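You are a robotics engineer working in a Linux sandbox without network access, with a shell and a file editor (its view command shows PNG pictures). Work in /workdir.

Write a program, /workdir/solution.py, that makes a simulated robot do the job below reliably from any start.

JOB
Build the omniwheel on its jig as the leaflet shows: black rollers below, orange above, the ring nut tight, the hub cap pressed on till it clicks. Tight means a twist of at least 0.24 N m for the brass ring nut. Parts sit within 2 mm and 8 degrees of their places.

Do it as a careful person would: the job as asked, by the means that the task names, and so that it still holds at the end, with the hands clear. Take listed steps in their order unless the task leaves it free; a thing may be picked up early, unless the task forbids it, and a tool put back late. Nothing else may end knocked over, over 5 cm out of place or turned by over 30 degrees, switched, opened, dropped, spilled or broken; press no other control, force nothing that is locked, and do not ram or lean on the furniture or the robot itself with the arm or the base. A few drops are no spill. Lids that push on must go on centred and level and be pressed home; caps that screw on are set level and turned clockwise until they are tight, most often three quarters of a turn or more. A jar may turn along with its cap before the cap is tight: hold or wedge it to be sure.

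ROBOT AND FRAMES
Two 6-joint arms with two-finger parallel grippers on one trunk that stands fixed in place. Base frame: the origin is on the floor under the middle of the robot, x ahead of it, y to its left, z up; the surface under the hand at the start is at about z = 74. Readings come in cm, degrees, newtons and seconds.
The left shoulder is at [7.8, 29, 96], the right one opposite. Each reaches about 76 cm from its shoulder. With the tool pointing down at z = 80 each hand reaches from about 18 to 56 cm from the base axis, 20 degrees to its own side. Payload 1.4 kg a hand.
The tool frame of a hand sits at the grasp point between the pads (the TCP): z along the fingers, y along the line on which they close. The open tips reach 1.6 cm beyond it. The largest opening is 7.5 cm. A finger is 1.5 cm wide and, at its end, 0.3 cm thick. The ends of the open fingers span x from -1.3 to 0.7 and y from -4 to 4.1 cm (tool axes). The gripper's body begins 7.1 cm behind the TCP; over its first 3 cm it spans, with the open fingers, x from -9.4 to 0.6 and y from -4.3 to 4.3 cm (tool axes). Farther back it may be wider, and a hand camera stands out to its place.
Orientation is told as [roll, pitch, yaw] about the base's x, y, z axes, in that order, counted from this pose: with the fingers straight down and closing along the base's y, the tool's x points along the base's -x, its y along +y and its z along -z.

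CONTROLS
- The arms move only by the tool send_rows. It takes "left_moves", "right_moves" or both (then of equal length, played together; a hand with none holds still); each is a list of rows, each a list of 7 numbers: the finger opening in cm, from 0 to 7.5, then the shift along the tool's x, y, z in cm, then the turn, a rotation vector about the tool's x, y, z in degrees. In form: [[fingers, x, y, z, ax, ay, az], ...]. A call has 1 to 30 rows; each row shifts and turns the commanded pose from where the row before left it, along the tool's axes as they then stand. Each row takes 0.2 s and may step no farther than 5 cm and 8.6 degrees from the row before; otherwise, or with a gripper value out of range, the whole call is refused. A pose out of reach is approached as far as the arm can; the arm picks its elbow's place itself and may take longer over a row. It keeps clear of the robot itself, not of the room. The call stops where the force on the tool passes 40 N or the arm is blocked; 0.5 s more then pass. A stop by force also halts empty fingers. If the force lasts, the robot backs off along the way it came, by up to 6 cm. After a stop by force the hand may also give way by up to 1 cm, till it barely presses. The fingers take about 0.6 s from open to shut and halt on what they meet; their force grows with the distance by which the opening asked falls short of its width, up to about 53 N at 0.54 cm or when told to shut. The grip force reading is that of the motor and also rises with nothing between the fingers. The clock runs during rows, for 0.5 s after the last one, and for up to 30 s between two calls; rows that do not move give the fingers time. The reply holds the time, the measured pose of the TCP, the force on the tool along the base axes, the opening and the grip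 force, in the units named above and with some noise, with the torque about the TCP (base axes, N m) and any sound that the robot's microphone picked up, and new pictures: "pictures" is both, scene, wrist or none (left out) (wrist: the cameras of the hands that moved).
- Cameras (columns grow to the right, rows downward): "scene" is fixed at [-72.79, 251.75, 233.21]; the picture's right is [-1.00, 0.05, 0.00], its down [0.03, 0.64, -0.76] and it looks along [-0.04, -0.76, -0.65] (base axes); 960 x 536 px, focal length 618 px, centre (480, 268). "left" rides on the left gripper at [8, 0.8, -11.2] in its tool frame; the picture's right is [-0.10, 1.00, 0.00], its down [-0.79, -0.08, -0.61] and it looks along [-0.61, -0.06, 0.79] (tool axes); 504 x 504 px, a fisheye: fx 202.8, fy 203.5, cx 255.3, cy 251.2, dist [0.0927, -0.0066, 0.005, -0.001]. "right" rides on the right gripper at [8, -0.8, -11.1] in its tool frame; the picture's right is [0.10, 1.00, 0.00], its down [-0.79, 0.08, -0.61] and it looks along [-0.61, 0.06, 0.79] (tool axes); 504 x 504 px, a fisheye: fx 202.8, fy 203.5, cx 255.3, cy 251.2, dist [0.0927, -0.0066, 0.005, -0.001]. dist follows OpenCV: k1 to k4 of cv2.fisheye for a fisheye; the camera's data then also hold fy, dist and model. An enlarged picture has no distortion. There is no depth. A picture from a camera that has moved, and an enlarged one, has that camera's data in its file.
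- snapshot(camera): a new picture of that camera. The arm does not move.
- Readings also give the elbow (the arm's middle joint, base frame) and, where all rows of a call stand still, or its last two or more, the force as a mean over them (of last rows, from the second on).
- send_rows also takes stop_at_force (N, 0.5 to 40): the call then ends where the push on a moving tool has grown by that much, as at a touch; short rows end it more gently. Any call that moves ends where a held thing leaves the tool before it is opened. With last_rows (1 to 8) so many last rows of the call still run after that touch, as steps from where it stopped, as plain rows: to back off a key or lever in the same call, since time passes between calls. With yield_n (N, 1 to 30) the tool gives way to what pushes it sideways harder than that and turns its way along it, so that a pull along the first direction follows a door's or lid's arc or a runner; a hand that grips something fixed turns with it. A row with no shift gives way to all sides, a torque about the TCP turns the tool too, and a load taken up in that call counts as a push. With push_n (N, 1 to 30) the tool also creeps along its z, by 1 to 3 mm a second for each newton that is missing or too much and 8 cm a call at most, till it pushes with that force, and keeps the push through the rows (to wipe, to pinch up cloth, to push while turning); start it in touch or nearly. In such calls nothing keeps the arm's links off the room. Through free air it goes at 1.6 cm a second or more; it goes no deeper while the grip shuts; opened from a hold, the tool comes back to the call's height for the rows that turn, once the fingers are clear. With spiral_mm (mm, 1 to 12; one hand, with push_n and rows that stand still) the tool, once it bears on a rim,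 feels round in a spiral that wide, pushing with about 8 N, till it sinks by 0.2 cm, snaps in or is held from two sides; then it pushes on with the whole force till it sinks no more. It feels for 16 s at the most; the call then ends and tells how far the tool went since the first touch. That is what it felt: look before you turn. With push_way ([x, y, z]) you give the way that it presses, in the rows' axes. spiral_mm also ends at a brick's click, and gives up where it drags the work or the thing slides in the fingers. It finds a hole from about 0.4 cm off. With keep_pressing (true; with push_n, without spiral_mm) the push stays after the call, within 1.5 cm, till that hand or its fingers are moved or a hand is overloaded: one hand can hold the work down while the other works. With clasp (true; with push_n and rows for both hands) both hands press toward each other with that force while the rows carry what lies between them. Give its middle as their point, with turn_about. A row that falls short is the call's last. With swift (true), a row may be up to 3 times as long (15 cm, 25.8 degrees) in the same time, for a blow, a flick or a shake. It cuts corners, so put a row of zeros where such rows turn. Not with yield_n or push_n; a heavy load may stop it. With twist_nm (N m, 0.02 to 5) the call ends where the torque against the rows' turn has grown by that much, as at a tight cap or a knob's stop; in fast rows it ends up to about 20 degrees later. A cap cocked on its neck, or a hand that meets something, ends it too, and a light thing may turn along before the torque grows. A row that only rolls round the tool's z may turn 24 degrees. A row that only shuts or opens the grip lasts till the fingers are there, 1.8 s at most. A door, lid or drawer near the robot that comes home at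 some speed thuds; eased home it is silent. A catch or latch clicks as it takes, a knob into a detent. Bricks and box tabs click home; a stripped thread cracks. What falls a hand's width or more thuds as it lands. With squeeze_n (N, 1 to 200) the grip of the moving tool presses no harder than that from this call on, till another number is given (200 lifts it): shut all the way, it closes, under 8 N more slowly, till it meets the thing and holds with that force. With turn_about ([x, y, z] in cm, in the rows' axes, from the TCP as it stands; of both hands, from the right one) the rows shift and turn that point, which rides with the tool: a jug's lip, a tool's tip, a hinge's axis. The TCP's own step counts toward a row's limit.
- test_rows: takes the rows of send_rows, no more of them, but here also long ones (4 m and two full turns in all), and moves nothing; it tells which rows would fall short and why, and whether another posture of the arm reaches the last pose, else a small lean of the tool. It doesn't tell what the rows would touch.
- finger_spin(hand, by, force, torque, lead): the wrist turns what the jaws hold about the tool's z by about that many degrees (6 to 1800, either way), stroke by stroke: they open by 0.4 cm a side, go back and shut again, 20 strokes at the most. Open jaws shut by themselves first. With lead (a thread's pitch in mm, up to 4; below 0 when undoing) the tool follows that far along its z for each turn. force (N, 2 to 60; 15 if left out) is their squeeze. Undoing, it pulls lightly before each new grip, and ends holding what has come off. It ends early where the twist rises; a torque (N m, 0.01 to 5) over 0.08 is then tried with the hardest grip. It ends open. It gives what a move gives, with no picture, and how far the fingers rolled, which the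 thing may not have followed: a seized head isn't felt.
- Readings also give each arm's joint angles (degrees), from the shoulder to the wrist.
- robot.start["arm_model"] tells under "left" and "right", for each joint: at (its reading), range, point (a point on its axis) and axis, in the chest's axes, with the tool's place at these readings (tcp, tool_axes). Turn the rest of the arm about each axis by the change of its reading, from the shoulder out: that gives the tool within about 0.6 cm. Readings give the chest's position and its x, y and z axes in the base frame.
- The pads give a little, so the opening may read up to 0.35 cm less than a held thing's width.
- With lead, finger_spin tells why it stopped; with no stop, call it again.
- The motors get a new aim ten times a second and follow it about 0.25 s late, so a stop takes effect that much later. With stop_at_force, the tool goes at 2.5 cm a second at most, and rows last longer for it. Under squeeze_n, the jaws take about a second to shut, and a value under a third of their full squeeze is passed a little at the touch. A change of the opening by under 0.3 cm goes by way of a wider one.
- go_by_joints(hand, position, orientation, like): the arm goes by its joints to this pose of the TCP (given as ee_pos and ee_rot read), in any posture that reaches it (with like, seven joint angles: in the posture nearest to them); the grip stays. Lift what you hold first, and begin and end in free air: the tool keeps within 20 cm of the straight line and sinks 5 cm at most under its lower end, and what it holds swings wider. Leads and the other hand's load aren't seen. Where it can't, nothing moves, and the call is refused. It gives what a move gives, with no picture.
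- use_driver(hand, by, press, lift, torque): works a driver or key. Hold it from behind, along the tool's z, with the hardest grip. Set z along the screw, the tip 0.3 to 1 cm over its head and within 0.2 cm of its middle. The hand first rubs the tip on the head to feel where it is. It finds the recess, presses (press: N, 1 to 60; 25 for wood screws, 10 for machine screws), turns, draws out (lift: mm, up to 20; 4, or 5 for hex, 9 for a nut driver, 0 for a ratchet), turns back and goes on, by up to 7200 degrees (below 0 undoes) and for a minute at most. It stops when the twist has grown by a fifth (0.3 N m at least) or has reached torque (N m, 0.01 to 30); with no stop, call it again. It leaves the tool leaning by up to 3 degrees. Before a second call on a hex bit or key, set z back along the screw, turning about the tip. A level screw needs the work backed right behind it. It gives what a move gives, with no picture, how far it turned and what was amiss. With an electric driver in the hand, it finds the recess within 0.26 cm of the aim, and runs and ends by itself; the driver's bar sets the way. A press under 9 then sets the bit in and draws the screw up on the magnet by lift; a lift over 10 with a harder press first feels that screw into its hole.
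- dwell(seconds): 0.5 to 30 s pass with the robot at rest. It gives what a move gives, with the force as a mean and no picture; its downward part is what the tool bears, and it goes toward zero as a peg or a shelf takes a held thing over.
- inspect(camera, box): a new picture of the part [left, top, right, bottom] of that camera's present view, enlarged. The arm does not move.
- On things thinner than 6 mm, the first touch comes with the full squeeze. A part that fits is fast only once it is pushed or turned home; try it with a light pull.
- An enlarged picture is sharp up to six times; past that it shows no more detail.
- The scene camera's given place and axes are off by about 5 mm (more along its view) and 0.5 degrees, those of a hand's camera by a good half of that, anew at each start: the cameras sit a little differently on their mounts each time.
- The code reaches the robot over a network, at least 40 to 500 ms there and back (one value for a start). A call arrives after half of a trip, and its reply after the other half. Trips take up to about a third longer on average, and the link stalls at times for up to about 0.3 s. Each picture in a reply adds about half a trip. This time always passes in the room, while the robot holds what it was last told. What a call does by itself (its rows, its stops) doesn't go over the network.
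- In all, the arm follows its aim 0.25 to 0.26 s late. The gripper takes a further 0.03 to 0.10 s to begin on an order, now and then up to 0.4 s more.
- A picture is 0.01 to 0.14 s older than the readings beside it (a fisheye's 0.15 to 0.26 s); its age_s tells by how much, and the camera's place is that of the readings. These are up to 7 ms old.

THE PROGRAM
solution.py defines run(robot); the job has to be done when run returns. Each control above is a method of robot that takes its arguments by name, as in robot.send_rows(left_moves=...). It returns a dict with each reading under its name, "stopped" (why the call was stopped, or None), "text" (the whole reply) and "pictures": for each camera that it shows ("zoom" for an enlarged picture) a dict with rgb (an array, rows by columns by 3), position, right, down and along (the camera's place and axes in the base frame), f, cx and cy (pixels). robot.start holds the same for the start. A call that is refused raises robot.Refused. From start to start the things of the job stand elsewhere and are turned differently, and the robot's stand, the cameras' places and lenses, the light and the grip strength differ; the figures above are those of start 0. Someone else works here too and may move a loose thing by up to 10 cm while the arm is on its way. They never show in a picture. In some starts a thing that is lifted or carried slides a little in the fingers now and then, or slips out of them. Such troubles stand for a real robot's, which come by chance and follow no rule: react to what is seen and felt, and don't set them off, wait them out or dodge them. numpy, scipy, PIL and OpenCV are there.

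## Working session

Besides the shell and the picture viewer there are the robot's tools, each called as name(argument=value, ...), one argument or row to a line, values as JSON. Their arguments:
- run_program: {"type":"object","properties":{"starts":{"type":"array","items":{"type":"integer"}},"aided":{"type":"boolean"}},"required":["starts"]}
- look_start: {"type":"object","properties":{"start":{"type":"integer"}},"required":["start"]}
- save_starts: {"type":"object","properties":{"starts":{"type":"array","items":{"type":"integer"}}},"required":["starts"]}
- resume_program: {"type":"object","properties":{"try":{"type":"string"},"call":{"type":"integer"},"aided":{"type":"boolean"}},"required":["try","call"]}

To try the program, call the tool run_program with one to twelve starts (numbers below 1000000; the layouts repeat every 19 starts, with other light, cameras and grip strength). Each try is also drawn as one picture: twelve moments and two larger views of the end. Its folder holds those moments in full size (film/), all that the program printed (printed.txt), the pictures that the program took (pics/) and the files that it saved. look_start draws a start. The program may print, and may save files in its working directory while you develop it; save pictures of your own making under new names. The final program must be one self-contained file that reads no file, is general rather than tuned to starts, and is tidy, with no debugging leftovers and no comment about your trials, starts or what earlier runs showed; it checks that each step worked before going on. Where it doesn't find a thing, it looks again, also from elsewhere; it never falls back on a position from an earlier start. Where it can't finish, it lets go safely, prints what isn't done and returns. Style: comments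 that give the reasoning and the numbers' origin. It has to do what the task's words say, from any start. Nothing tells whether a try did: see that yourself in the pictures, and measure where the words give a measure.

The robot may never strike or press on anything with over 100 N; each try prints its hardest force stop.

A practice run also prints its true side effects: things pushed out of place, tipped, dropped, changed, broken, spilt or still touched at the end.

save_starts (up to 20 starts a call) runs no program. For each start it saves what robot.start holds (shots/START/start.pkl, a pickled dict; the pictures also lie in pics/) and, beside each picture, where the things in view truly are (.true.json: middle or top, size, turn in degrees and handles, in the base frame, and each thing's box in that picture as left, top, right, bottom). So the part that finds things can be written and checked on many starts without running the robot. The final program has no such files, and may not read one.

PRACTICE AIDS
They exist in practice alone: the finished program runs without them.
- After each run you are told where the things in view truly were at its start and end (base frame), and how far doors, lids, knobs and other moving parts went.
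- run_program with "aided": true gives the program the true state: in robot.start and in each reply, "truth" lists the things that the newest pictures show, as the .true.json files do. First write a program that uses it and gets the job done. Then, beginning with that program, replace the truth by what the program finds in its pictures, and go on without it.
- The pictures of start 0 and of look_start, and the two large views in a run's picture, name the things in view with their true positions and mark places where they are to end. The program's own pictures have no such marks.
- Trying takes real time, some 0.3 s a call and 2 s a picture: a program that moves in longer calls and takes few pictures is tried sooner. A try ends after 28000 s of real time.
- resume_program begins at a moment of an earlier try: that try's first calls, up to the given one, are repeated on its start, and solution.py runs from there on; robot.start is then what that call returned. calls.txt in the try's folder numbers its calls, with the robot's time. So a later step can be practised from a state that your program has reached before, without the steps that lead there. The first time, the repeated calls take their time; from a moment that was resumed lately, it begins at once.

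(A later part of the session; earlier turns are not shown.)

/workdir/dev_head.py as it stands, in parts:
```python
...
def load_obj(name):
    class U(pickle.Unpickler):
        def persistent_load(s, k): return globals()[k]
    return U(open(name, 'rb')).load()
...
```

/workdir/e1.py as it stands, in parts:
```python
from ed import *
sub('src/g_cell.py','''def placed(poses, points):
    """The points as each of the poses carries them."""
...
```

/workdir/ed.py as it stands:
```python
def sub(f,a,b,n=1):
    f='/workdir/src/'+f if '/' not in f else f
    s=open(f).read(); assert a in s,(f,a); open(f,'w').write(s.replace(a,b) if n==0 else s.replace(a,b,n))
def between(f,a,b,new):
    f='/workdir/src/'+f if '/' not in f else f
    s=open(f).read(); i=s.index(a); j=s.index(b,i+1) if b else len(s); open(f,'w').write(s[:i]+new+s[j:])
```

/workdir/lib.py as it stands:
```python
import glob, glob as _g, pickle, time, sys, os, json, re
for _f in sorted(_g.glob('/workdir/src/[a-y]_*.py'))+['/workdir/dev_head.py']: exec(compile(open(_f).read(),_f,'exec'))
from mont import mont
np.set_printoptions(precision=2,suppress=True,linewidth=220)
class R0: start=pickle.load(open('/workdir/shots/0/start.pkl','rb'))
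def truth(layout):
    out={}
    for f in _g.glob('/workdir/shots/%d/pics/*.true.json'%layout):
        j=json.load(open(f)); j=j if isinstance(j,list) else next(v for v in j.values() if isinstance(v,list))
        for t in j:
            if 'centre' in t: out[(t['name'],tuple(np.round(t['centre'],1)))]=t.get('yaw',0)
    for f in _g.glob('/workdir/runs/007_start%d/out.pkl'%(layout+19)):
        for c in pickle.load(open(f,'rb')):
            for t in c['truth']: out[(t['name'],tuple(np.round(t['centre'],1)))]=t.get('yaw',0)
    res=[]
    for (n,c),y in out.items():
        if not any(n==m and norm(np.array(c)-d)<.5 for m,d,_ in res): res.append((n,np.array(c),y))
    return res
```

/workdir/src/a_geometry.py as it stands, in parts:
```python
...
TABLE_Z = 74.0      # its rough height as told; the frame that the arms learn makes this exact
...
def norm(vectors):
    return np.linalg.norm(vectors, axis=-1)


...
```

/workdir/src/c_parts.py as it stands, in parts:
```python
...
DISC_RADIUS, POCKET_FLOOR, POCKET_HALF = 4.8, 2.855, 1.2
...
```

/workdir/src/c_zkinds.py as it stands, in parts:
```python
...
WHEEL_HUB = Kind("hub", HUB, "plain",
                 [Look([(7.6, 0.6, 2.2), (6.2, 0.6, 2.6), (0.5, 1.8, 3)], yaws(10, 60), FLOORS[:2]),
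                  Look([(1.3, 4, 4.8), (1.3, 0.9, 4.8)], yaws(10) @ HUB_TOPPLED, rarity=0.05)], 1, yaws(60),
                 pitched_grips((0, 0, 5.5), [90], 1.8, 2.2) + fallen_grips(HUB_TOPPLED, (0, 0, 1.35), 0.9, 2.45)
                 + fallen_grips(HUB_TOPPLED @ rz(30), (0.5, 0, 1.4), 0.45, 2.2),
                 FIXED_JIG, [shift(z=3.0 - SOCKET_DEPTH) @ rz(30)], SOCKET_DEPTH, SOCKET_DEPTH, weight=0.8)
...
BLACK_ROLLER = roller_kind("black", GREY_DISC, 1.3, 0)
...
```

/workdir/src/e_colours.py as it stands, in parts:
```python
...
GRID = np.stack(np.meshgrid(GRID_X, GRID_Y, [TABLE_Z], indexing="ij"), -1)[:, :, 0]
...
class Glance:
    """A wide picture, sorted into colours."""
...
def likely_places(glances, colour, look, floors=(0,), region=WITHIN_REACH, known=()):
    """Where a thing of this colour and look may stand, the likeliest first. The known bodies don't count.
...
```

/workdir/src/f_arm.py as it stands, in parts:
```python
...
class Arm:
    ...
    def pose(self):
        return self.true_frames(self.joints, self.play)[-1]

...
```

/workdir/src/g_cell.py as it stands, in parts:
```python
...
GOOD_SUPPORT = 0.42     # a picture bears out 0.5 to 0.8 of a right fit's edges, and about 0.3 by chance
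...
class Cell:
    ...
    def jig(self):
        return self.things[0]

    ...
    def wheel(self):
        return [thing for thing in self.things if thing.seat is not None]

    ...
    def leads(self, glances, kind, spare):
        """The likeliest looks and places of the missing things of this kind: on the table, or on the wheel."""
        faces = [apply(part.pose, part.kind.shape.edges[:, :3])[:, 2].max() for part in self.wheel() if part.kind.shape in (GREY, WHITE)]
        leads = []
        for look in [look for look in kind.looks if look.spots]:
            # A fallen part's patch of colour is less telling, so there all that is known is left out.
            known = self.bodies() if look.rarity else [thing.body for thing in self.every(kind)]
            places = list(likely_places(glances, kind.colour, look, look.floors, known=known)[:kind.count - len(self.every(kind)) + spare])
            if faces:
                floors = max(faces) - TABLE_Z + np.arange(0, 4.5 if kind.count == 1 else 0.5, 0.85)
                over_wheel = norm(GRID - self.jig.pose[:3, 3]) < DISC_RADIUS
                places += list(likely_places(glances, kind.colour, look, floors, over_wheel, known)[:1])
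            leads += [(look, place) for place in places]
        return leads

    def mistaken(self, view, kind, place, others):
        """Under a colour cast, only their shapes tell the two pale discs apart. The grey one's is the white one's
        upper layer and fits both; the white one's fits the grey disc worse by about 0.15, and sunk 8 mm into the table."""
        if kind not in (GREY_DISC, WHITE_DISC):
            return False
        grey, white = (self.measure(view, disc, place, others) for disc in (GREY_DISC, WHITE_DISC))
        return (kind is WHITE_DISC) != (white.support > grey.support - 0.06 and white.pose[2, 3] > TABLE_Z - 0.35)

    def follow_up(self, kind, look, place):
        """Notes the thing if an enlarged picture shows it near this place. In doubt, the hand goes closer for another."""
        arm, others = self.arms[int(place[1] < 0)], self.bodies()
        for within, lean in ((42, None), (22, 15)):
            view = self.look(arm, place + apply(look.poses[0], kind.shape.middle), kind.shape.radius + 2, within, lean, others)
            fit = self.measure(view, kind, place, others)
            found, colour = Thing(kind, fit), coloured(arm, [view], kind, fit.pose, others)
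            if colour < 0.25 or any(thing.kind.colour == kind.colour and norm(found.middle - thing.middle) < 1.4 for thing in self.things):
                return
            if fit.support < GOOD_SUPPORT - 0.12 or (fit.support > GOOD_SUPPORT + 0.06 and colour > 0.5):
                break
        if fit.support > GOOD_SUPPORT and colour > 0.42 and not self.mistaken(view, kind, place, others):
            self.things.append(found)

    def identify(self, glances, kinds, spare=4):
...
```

```bash
cd /workdir && python - <<'E'
from ed import *
sub('src/g_cell.py', '''        if fit.support > GOOD_SUPPORT and colour > 0.42 and not self.mistaken(view, kind, place, others):
            self.things.append(found)
''', '''        # A drawing on the leaflet may fit a part's edges and its colour fairly, but neither of them well.
        # Only the polished hub, which mirrors the mat, does no better than that itself.
        convincing = fit.support > GOOD_SUPPORT + 0.1 or colour > 0.75 or kind is WHEEL_HUB
        if fit.support > GOOD_SUPPORT and colour > 0.42 and convincing and not self.mistaken(view, kind, place, others):
            self.things.append(found)
''')
sub('src/g_cell.py', '''            if faces:
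                floors = max(faces) - TABLE_Z + np.arange(0, 4.5 if kind.count == 1 else 0.5, 0.85)
                over_wheel = norm(GRID - self.jig.pose[:3, 3]) < DISC_RADIUS
                places += list(likely_places(glances, kind.colour, look, floors, over_wheel, known)[:1])
''', '''            # One more lead goes to the jig or the wheel on it, where a part stands out less than on the mat.
            floors = max(faces) - TABLE_Z + np.arange(0, 4.5 if kind.count == 1 else 0.5, 0.85) if faces else look.floors[1:2]
            if len(floors):
                over_jig = norm(GRID - self.jig.pose[:3, 3]) < DISC_RADIUS + 2 * (not faces)
                places += list(likely_places(glances, kind.colour, look, floors, over_jig, known)[:1])
''')
sub('src/g_cell.py', 'on the table, or on the wheel."""', 'on the table, the jig or the wheel."""')
E
cat > t41.py <<'E'
from lib import *
for f in sorted(glob.glob('runs/04[7-9]_start*/notes.txt')+glob.glob('runs/050_start*/notes.txt')):
    d=f[:-10]; s=int(re.search(r'start(\d+)',f).group(1))
    st=sorted(glob.glob(d+'/state*.pkl'))
    if not st: continue
    c=load_obj(st[0]); J=c.jig.pose[:3,3]
    on=[cc for n,cc,y in truth(s%19) if 'black' in n and norm((cc-J)[:2])<7.5]
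    if not on: continue
    G=[Glance(v) for v in load_obj(sorted(glob.glob(d+'/glances*.pkl'))[0])]
    look=BLACK_ROLLER.looks[0]
    P=likely_places(G,'black',look,look.floors)
    Q=likely_places(G,'black',look,look.floors[1:2],norm(GRID-J)<DISC_RADIUS+2)
    print(d,len(G),[ (int(np.argmin(norm((P-cc)[:,:2]))), round(float(norm((P-cc)[:,:2]).min()),1)) for cc in on], [ (int(np.argmin(norm((Q-cc)[:,:2]))), round(float(norm((Q-cc)[:,:2]).min()),1)) for cc in on if len(Q)], len(Q))
E
python t41.py
```

```text
runs/047_start158 10 [(4, 0.5), (5, 0.2)] [(0, 0.5), (1, 0.2)] 3
runs/047_start160 10 [(7, 0.7)] [(0, 0.7)] 2
runs/047_start163 10 [(6, 2.1)] [(0, 2.5)] 3
runs/048_start171 10 [(4, 0.6)] [(0, 0.6)] 3
runs/048_start172 10 [(7, 1.8)] [(0, 1.8)] 3
runs/048_start173 10 [(5, 0.2)] [(0, 0.2)] 3
runs/048_start174 10 [(6, 1.3), (3, 0.4)] [(1, 0.8), (0, 0.4)] 4
runs/048_start176 10 [(6, 2.5)] [(0, 1.9)] 3
runs/048_start2001 10 [(4, 0.1), (6, 0.4)] [(0, 0.1), (1, 0.4)] 3
runs/048_start30002 10 [(7, 2.1)] [(0, 2.1)] 3
runs/049_start171 10 [(4, 0.6)] [(0, 0.6)] 3
runs/049_start174 10 [(7, 0.9), (4, 0.4)] [(1, 0.4), (0, 0.4)] 4
runs/049_start177 10 [(4, 0.5), (5, 0.2)] [(0, 0.5), (1, 0.2)] 4
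runs/049_start179 10 [(5, 0.7)] [(0, 0.7)] 2
runs/049_start182 10 [(5, 1.6)] [(0, 1.6)] 2
runs/050_start190 10 [(3, 0.4)] [(0, 0.4)] 3
runs/050_start191 10 [(7, 2.1)] [(0, 2.1)] 3
runs/050_start192 10 [(5, 0.3)] [(0, 0.3)] 3
runs/050_start193 10 [(8, 0.9), (4, 0.4)] [(1, 0.4), (0, 0.4)] 4
runs/050_start195 10 [(7, 1.9)] [(0, 1.9)] 3
runs/050_start5000 10 [(7, 0.9), (4, 0.6)] [(1, 0.4), (0, 0.6)] 4
```

```bash
cd /workdir && cat src/a_geometry.py src/b_shapes.py src/c_parts.py src/c_zhand.py
```

```text
"""Builds the omniwheel on its jig in the leaflet's order: hub, grey disc, six black rollers, white disc,
six orange rollers, blue disc, brass ring nut, hub cap.

The parts fit to within a millimetre, while the arms' readings are off by some millimetres and degrees. So:
- Each arm first learns its own errors from pictures of the jig, which is fixed.
- Things are found by colour in wide pictures, and measured by fitting their models' edges to enlarged ones.
- For each part, the arm, grip and seat are chosen that leave the hand the most room. A part that can't be
  fitted as it lies is first laid ready in front of the robot.
- The held part and its seat are measured in the same picture, so that the camera's own error drops out.
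- A part counts as fitted only when pictures from two sides show it in its seat.

Lengths are in cm, angles in degrees, forces in N and torques in N m.
"""
from collections import namedtuple
from contextlib import suppress
from copy import copy
from itertools import product

import cv2
import numpy as np
from scipy.spatial.transform import Rotation

TABLE_Z = 74.0      # its rough height as told; the frame that the arms learn makes this exact


class Unfinished(Exception):
    """The job can't go on; the text tells why."""


class Slipped(Exception):
    """The part is no longer between the fingers."""


# ---------------------------------------------------------------- poses (4 x 4, cm, degrees)

def shift(x=0.0, y=0.0, z=0.0):
    pose = np.eye(4)
    pose[:3, 3] = x, y, z
    return pose


def _turn(i, j, degrees):
    pose = np.eye(4)
    c, s = np.cos(np.radians(degrees)), np.sin(np.radians(degrees))
    pose[i, i], pose[i, j], pose[j, i], pose[j, j] = c, -s, s, c
    return pose


def rx(degrees):
    return _turn(1, 2, degrees)


def ry(degrees):
    return _turn(2, 0, degrees)


def rz(degrees):
    return _turn(0, 1, degrees)


def inv(pose):
    out = np.eye(4)
    out[:3, :3] = pose[:3, :3].T
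    out[:3, 3] = -pose[:3, 3] @ pose[:3, :3]
    return out


def apply(pose, points):
    return np.asarray(points, float) @ pose[:3, :3].T + pose[:3, 3]


def placed(poses, points):
    """The points as each of the poses carries them."""
    return points @ np.swapaxes(poses[..., :3, :3], -1, -2) + poses[..., None, :3, 3]


def nudged(pose, step):
    """The pose shifted by step[:3] and turned about its own origin by step[3:], in outer axes."""
    out = pose.copy()
    out[:3, :3] = cv2.Rodrigues(np.radians(np.asarray(step[3:], float)))[0] @ pose[:3, :3]
    out[:3, 3] += step[:3]
    return out


def difference(start, goal):
    """The step for which nudged(start, step) is the goal."""
    turn = Rotation.from_matrix(goal[:3, :3] @ start[:3, :3].T).as_rotvec(degrees=True)
    return np.r_[goal[:3, 3] - start[:3, 3], turn]


def norm(vectors):
    return np.linalg.norm(vectors, axis=-1)


def unit(vectors):
    return vectors / np.maximum(norm(vectors), 1e-9)[..., None]


def yaw_of(pose):
    return np.degrees(np.arctan2(pose[1, 0], pose[0, 0]))


def tilt_of(pose):
    return np.degrees(np.arccos(np.clip(pose[2, 2], -1, 1)))


def wrapped(angle, period=360.0):
    return (angle + period / 2) % period - period / 2


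# ---------------------------------------------------------------- solid models

EDGE_STEP = 0.1     # spacing of the points on a model's edges


class Section:
    """A flat figure (loops round its pieces and its holes) with a table of distances."""
    CELL, BORDER = 0.02, 1.5    # finer than the closest fit; wider than any clearance that matters

    def __init__(self, loops):
        self.low = np.vstack(loops).min(0) - self.BORDER
        size = ((np.vstack(loops).max(0) + self.BORDER - self.low) / self.CELL).astype(int) + 1
        mask = np.zeros(size[::-1], np.uint8)
        cv2.fillPoly(mask, [np.int32((loop - self.low) / self.CELL * 16) for loop in loops], 1, shift=4)
        self.table = self.CELL * (cv2.distanceTransform(1 - mask, cv2.DIST_L2, 5)
                                  - cv2.distanceTransform(mask, cv2.DIST_L2, 5) + 0.5)

    def distance(self, u, v):
        rows, columns = self.table.shape
        column = np.clip((u - self.low[0]) / self.CELL + 0.5, 0, columns - 1).astype(int)
        row = np.clip((v - self.low[1]) / self.CELL + 0.5, 0, rows - 1).astype(int)
        return self.table[row, column]


def along_path(corners):
    """Evenly spaced points on a chain of straight lines: rows of place and direction."""
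    legs = np.diff(corners, axis=0)
    ends = np.r_[0, np.cumsum(norm(legs))]
    count = max(1, round(ends[-1] / EDGE_STEP))
    way = (np.arange(count) + 0.5) * ends[-1] / count
    leg = np.searchsorted(ends, way) - 1
    directions = unit(legs)[leg]
    return np.c_[corners[leg] + directions * (way - ends[leg])[:, None], directions]


def around_loop(loop, z):
    return along_path(np.c_[np.r_[loop, loop[:1]], np.full(len(loop) + 1, z)])


def polar(radius, degrees):
    angles = np.radians(degrees)
    return radius * np.c_[np.cos(angles), np.sin(angles)]


def circle(radius):
    return polar(radius, np.arange(0, 360, 5))


def hexagon(across_flats):
    """Two of its flats face along x."""
    return polar(across_flats / np.sqrt(3), np.arange(30, 360, 60))


def rectangle(x0, x1, y0, y1):
    return np.array([[x0, y0], [x1, y0], [x1, y1], [x0, y1]], float)


class Prism:
    """A flat figure drawn out along z."""

    def __init__(self, loops, bottom, top, frame=np.eye(4)):
        self.section, self.bottom, self.top, self.frame = Section(loops), bottom, top, frame
        edges = [around_loop(loop, z) for loop in loops for z in (bottom, top)]
        for loop in loops:
            sides = unit(loop - np.roll(loop, 1, 0))
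            sharp = (sides * np.roll(sides, -1, 0)).sum(1) < 0.8    # true corners, not the small bends of an arc
            edges += [along_path(np.array([[x, y, bottom], [x, y, top]])) for x, y in loop[sharp]]
        self.edges = np.vstack(edges)

    def distance(self, points):
        x, y, z = np.moveaxis(points, -1, 0)
        return np.maximum(self.section.distance(x, y), np.maximum(self.bottom - z, z - self.top))

    def outline(self, eye):
        return np.zeros((0, 6))


class Turned:
    """A body of revolution about z, from its outer profile of (radius, z) and its bore's radius."""

    def __init__(self, profile, bore=0.0, frame=np.eye(4)):
        profile = np.array(profile, float)
        self.frame = frame
        (first, bottom), (last, top) = profile[0], profile[-1]
        inner = bore or -1.0
        self.section = Section([np.r_[profile, [[inner, top], [inner, bottom]]]])
        rings = [(first, bottom), (last, top)] + ([(bore, bottom), (bore, top)] if bore else [])
        self.edges = np.vstack([around_loop(circle(radius), z) for radius, z in rings])
        self.flank = along_path(profile)

    def distance(self, points):
        x, y, z = np.moveaxis(points, -1, 0)
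        return self.section.distance(np.hypot(x, y), z)

    def outline(self, eye):
        """Where the lines of sight from the eye graze the flank."""
        r, z, dr, dz = self.flank.T
        cosine = (r + dr / dz * (eye[2] - z)) / max(np.hypot(eye[0], eye[1]), 1e-6)
        grazed = np.abs(cosine) < 0.9
        sides = []
        for sign in (-1, 1):
            angle = np.arctan2(eye[1], eye[0]) + sign * np.arccos(np.clip(cosine, -1, 1))
            c, s = np.cos(angle), np.sin(angle)
            points = np.c_[r * c, r * s, z]
            directions = unit(np.cross(np.c_[dz * c, dz * s, -dr], eye - points))
            sides.append(np.c_[points, directions][grazed])
        return np.vstack(sides)


class Lofted:
    """A body whose cross-sections are rectangles, from rows of (z, x0, x1, y0, y1) with rising z."""

    def __init__(self, sections, frame=np.eye(4)):
        self.sections, self.frame = np.array(sections, float), frame
        rings = np.array([np.c_[rectangle(*row[1:]), np.full(4, row[0])] for row in self.sections])
        self.edges = np.vstack([along_path(rings[:, corner]) for corner in range(4)]
                               + [around_loop(rings[-1, :, :2], rings[-1, 0, 2])])

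    def bounds(self, z):
        return [np.interp(z, self.sections[:, 0], column) for column in self.sections.T[1:]]

    def distance(self, points):
        x, y, z = np.moveaxis(points, -1, 0)
        x0, x1, y0, y1 = self.bounds(z)
        return np.max([x0 - x, x - x1, y0 - y, y - y1, self.sections[0, 0] - z, z - self.sections[-1, 0]], axis=0)

    def outline(self, eye):
        return np.zeros((0, 6))

    def skin(self, heights, spacings):
        """Points round the cross-sections at these heights."""
        points = []
        for z, spacing in np.broadcast(heights, spacings):
            corners = np.c_[rectangle(*self.bounds(z)), np.full(4, z)]
            for a, b in zip(corners, np.roll(corners, 1, 0)):
                points.extend(np.linspace(a, b, int(np.ceil(norm(b - a) / spacing)), endpoint=False))
        return np.array(points)


def moved_edges(pose, edges):
    return np.c_[apply(pose, edges[:, :3]), edges[:, 3:] @ pose[:3, :3].T]


class Shape:
    """A union of solids. Of the unseen ones only the outline of a round flank is looked for."""

    def __init__(self, *solids, unseen=()):
        self.solids = (*solids, *unseen)
        edges = np.vstack([moved_edges(solid.frame, solid.edges) for solid in solids])
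        self.middle = (edges[:, :3].min(0) + edges[:, :3].max(0)) / 2
        self.radius = norm(edges[:, :3] - self.middle).max()
        # Where two solids merely join, half or all of a small ring round the edge is inside.
        first = unit(np.cross(edges[:, 3:], [0.36, 0.48, 0.8]))     # any direction that no edge has
        second = np.cross(edges[:, 3:], first)
        ring = np.stack([edges[:, :3] + a * first + b * second for a, b in polar(0.12, np.arange(0, 360, 10))])
        buried = (self.distance(ring) < 0).mean(0)
        self.edges = edges[(np.abs(buried - 0.5) > 0.08) & (buried < 0.85)]

    def distance(self, points):
        """Signed distance from the surface; exact enough up to Section.BORDER."""
        return np.min([solid.distance(apply(inv(solid.frame), points)) for solid in self.solids], axis=0)

    def edges_from(self, eye):
        outlines = [moved_edges(solid.frame, solid.outline(apply(inv(solid.frame), eye))) for solid in self.solids]
        return np.vstack([self.edges] + outlines)


class Group:
    """Bodies that are fitted to a picture as one shape."""

    def __init__(self, bodies):
        self.bodies = bodies
        middles = np.array([apply(pose, shape.middle) for shape, pose in bodies])
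        self.middle = middles.mean(0)
        self.radius = max(norm(middles - self.middle) + [shape.radius for shape, _ in bodies])

    def distance(self, points):
        return clearance(points, self.bodies)

    def edges_from(self, eye):
        return np.vstack([moved_edges(pose, shape.edges_from(apply(inv(pose), eye))) for shape, pose in self.bodies])


def clearance(points, bodies):
    """Each point's distance from the nearest of the bodies, which are pairs of shape and pose."""
    gaps = np.full(points.shape[:-1], Section.BORDER)
    for shape, pose in bodies:
        offset = points - apply(pose, shape.middle)
        near = np.einsum("...i,...i", offset, offset) < (shape.radius + Section.BORDER) ** 2
        if near.any():
            gaps[near] = np.minimum(gaps[near], shape.distance(apply(inv(pose), points[near])))
    return gaps


# ---------------------------------------------------------------- the parts, measured in close-up pictures

# A part's frame lies in the middle of its underside, with z along the wheel's axis.
DISC_RADIUS, POCKET_FLOOR, POCKET_HALF = 4.8, 2.855, 1.2
AXLE_RADIUS, SLOT_HALF, SLOT_END, SLOT_DEPTH = 4.0, 0.3, 1.68, 0.46
BORE, PIN_RADIUS = 2.25, 0.18


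def star(slots, turned=0):
    """A disc's outline: six pockets, the first along x, with or without the slots for the pins."""
    wall = [(POCKET_FLOOR, POCKET_HALF)]
    if slots:
        inner, outer = AXLE_RADIUS - SLOT_HALF, AXLE_RADIUS + SLOT_HALF
        wall += [(inner, POCKET_HALF), (inner, SLOT_END), (outer, SLOT_END), (outer, POCKET_HALF)]
    wall = np.array(wall)
    corner = np.degrees(np.arcsin(POCKET_HALF / DISC_RADIUS))
    next_wall = (wall[::-1] * [1, -1]) @ rz(60)[:2, :2].T
    sixth = np.r_[wall, polar(DISC_RADIUS, np.linspace(corner, 60 - corner, 9)), next_wall]
    return [np.vstack([sixth @ rz(turned + 60 * k)[:2, :2].T for k in range(6)]), hexagon(BORE)]


def slotted_layer(bottom, top, turned=0):
    return Prism(star(False, turned), bottom, top - SLOT_DEPTH), Prism(star(True, turned), top - SLOT_DEPTH, top)


JIG = Shape(Prism([rectangle(-5, 5, -5.5, 5.5)], 0, 0.8), Turned([(2.8, 0.8), (2.8, 2.4)]),
            Prism([circle(2.8), hexagon(3.8)], 2.4, 3.0, rz(30)))
JIG.edges = JIG.edges[(norm(JIG.edges[:, :2]) > 2.5) | (JIG.edges[:, 2] > 2.99)]    # of the socket, only the rim is crisp
GREY = Shape(*slotted_layer(0, 1.3))
WHITE = Shape(Prism(star(False), 0, 0.85), *slotted_layer(0.85, 2.15, 30))
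BLUE = Shape(Prism(star(False, 30), 0, 0.9), Prism([circle(1.9), hexagon(BORE)], 0.9, 2.5))
HUB = Shape(Prism([hexagon(3.4)], 0, 0.62), Prism([hexagon(2.2)], 0.62, 5.5), Turned([(0.77, 5.5), (0.77, 8.18), (0.65, 8.32)]))
# A roller's frame lies in its centre, with x along its axis. The steel pins mirror their surroundings, so their ends aren't looked for.
BARREL = Turned([(1 - 0.115 * z ** 2, z) for z in np.linspace(-1.07, 1.07, 12)], frame=ry(90))
ROLLER = Shape(BARREL, unseen=[Turned([(PIN_RADIUS, -1.6), (PIN_RADIUS, 1.6)], frame=ry(90))])
NUT = Shape(Turned([(1.68, 0), (1.68, 0.9)], 0.835))
CAP = Shape(Turned([(1.2, 0), (1.2, 0.6)], 0.8), Turned([(1.2, 0.6), (1.2, 1.04), (1.06, 1.2)]))
# The two roller racks beside the jig are modelled because a roller may lie on or between their ribs.
RIBS = (-4.3, -1.5, 1.5, 4.3)
RACK = Shape(Prism([rectangle(-5.55, 5.55, -7.15, 7.15)], 0, 0.4),
             Prism([rectangle(x - 0.2, x + 0.2, -6, 6) for x in RIBS], 0.4, 1.5),
             unseen=[Prism([rectangle(x - 0.2, x + 0.2, y - 0.55, y + 0.55) for x in RIBS for y in (-5, 0, 5)], 1.5, 1.85)])


# ---------------------------------------------------------------- the hand, in its tool frame

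DOWN = np.diag([-1.0, 1.0, -1.0, 1.0])      # the tool with roll, pitch and yaw at zero
TIP, WIDEST = 1.6, 7.5
# A finger with its pad at y = 0, fitted to the hand cameras' pictures: a wedge whose back slopes by 41 degrees.
FINGER_SOLID = Lofted([(-5.4, -6.52, 0.6, 0.32, 2.505), (-0.98, -2.85, 0.6, 0.069, 0.717), (TIP, -0.62, 0.6, 0, 0.277)])
# The rest follows the told sizes of the gripper and the place of its camera, with a little to spare.
FINGER_ROOT = Lofted([(-8.0, -9.4, 0.7, 0.3, 2.9), (-6.2, -9.4, 0.7, 0.3, 2.9), (-5.4, -6.5, 0.6, 0.3, 2.5)])
FINGER = Shape(FINGER_SOLID, unseen=[FINGER_ROOT])
PALM = Shape(Lofted([(-11, -9.4, 0.9, -4.5, 4.5), (-6.9, -9.4, 0.9, -4.5, 4.5)]),      # the gripper's body
             Lofted([(-27, -7.8, -1.0, -3.4, 3.4), (-11, -7.8, -1.0, -3.4, 3.4)]))     # the wrist
CAMERA_BOX = Shape(Lofted([(-15, -1, 10.2, -2.6, 2.6), (-12, 5.5, 10.5, -2.6, 2.6), (-9.8, 8, 9.7, -2.6, 2.6)]))
# Points on the hand's surface, for measuring clearances; they lie closest at the fingertips, which come nearest to things.
FINGER_SKIN = np.r_[FINGER_SOLID.skin([TIP, 1.3, 0.9, 0.5, 0, -0.5, -1, -1.8, -2.7, -3.6, -4.5],
                                      [0.25, 0.3, 0.4, 0.5, 0.5, 0.6, 0.7, 0.9, 1, 1, 1]),
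                    FINGER_ROOT.skin([-5.4, -6.2, -8], 1.2), [(-9.4, y, -4.85) for y in (0.3, 1.6, 2.9)]]
CAMERA_SKIN = CAMERA_BOX.solids[0].skin([-15, -13.5, -12, -11, -9.8], 1.8)
PALM_SKIN = np.r_[PALM.solids[0].skin([-6.9, -9, -11], 1.5), PALM.solids[1].skin(np.arange(-27, -11, 2.6), 2.3),
                  [(x, y, -6.9) for x in np.arange(-8, 0.5, 1.2) for y in (-1.2, 0, 1.2)], CAMERA_SKIN]
MIRROR = np.diag([1.0, -1.0, 1.0, 1.0])
OPEN_FINGERS = Shape(*[Lofted(FINGER_SOLID.sections, side @ shift(y=WIDEST / 2)) for side in (np.eye(4), MIRROR)])


def hand_bodies(tool, gap):
    """The parts of a hand that can stand in its own camera's view."""
    return [(FINGER, tool @ shift(y=gap / 2)), (FINGER, tool @ MIRROR @ shift(y=gap / 2)), (PALM, tool)]


def finger_skin(gap):
    one = FINGER_SKIN + [0, gap / 2, 0]
    return np.r_[one, one * [1, -1, 1]]
```

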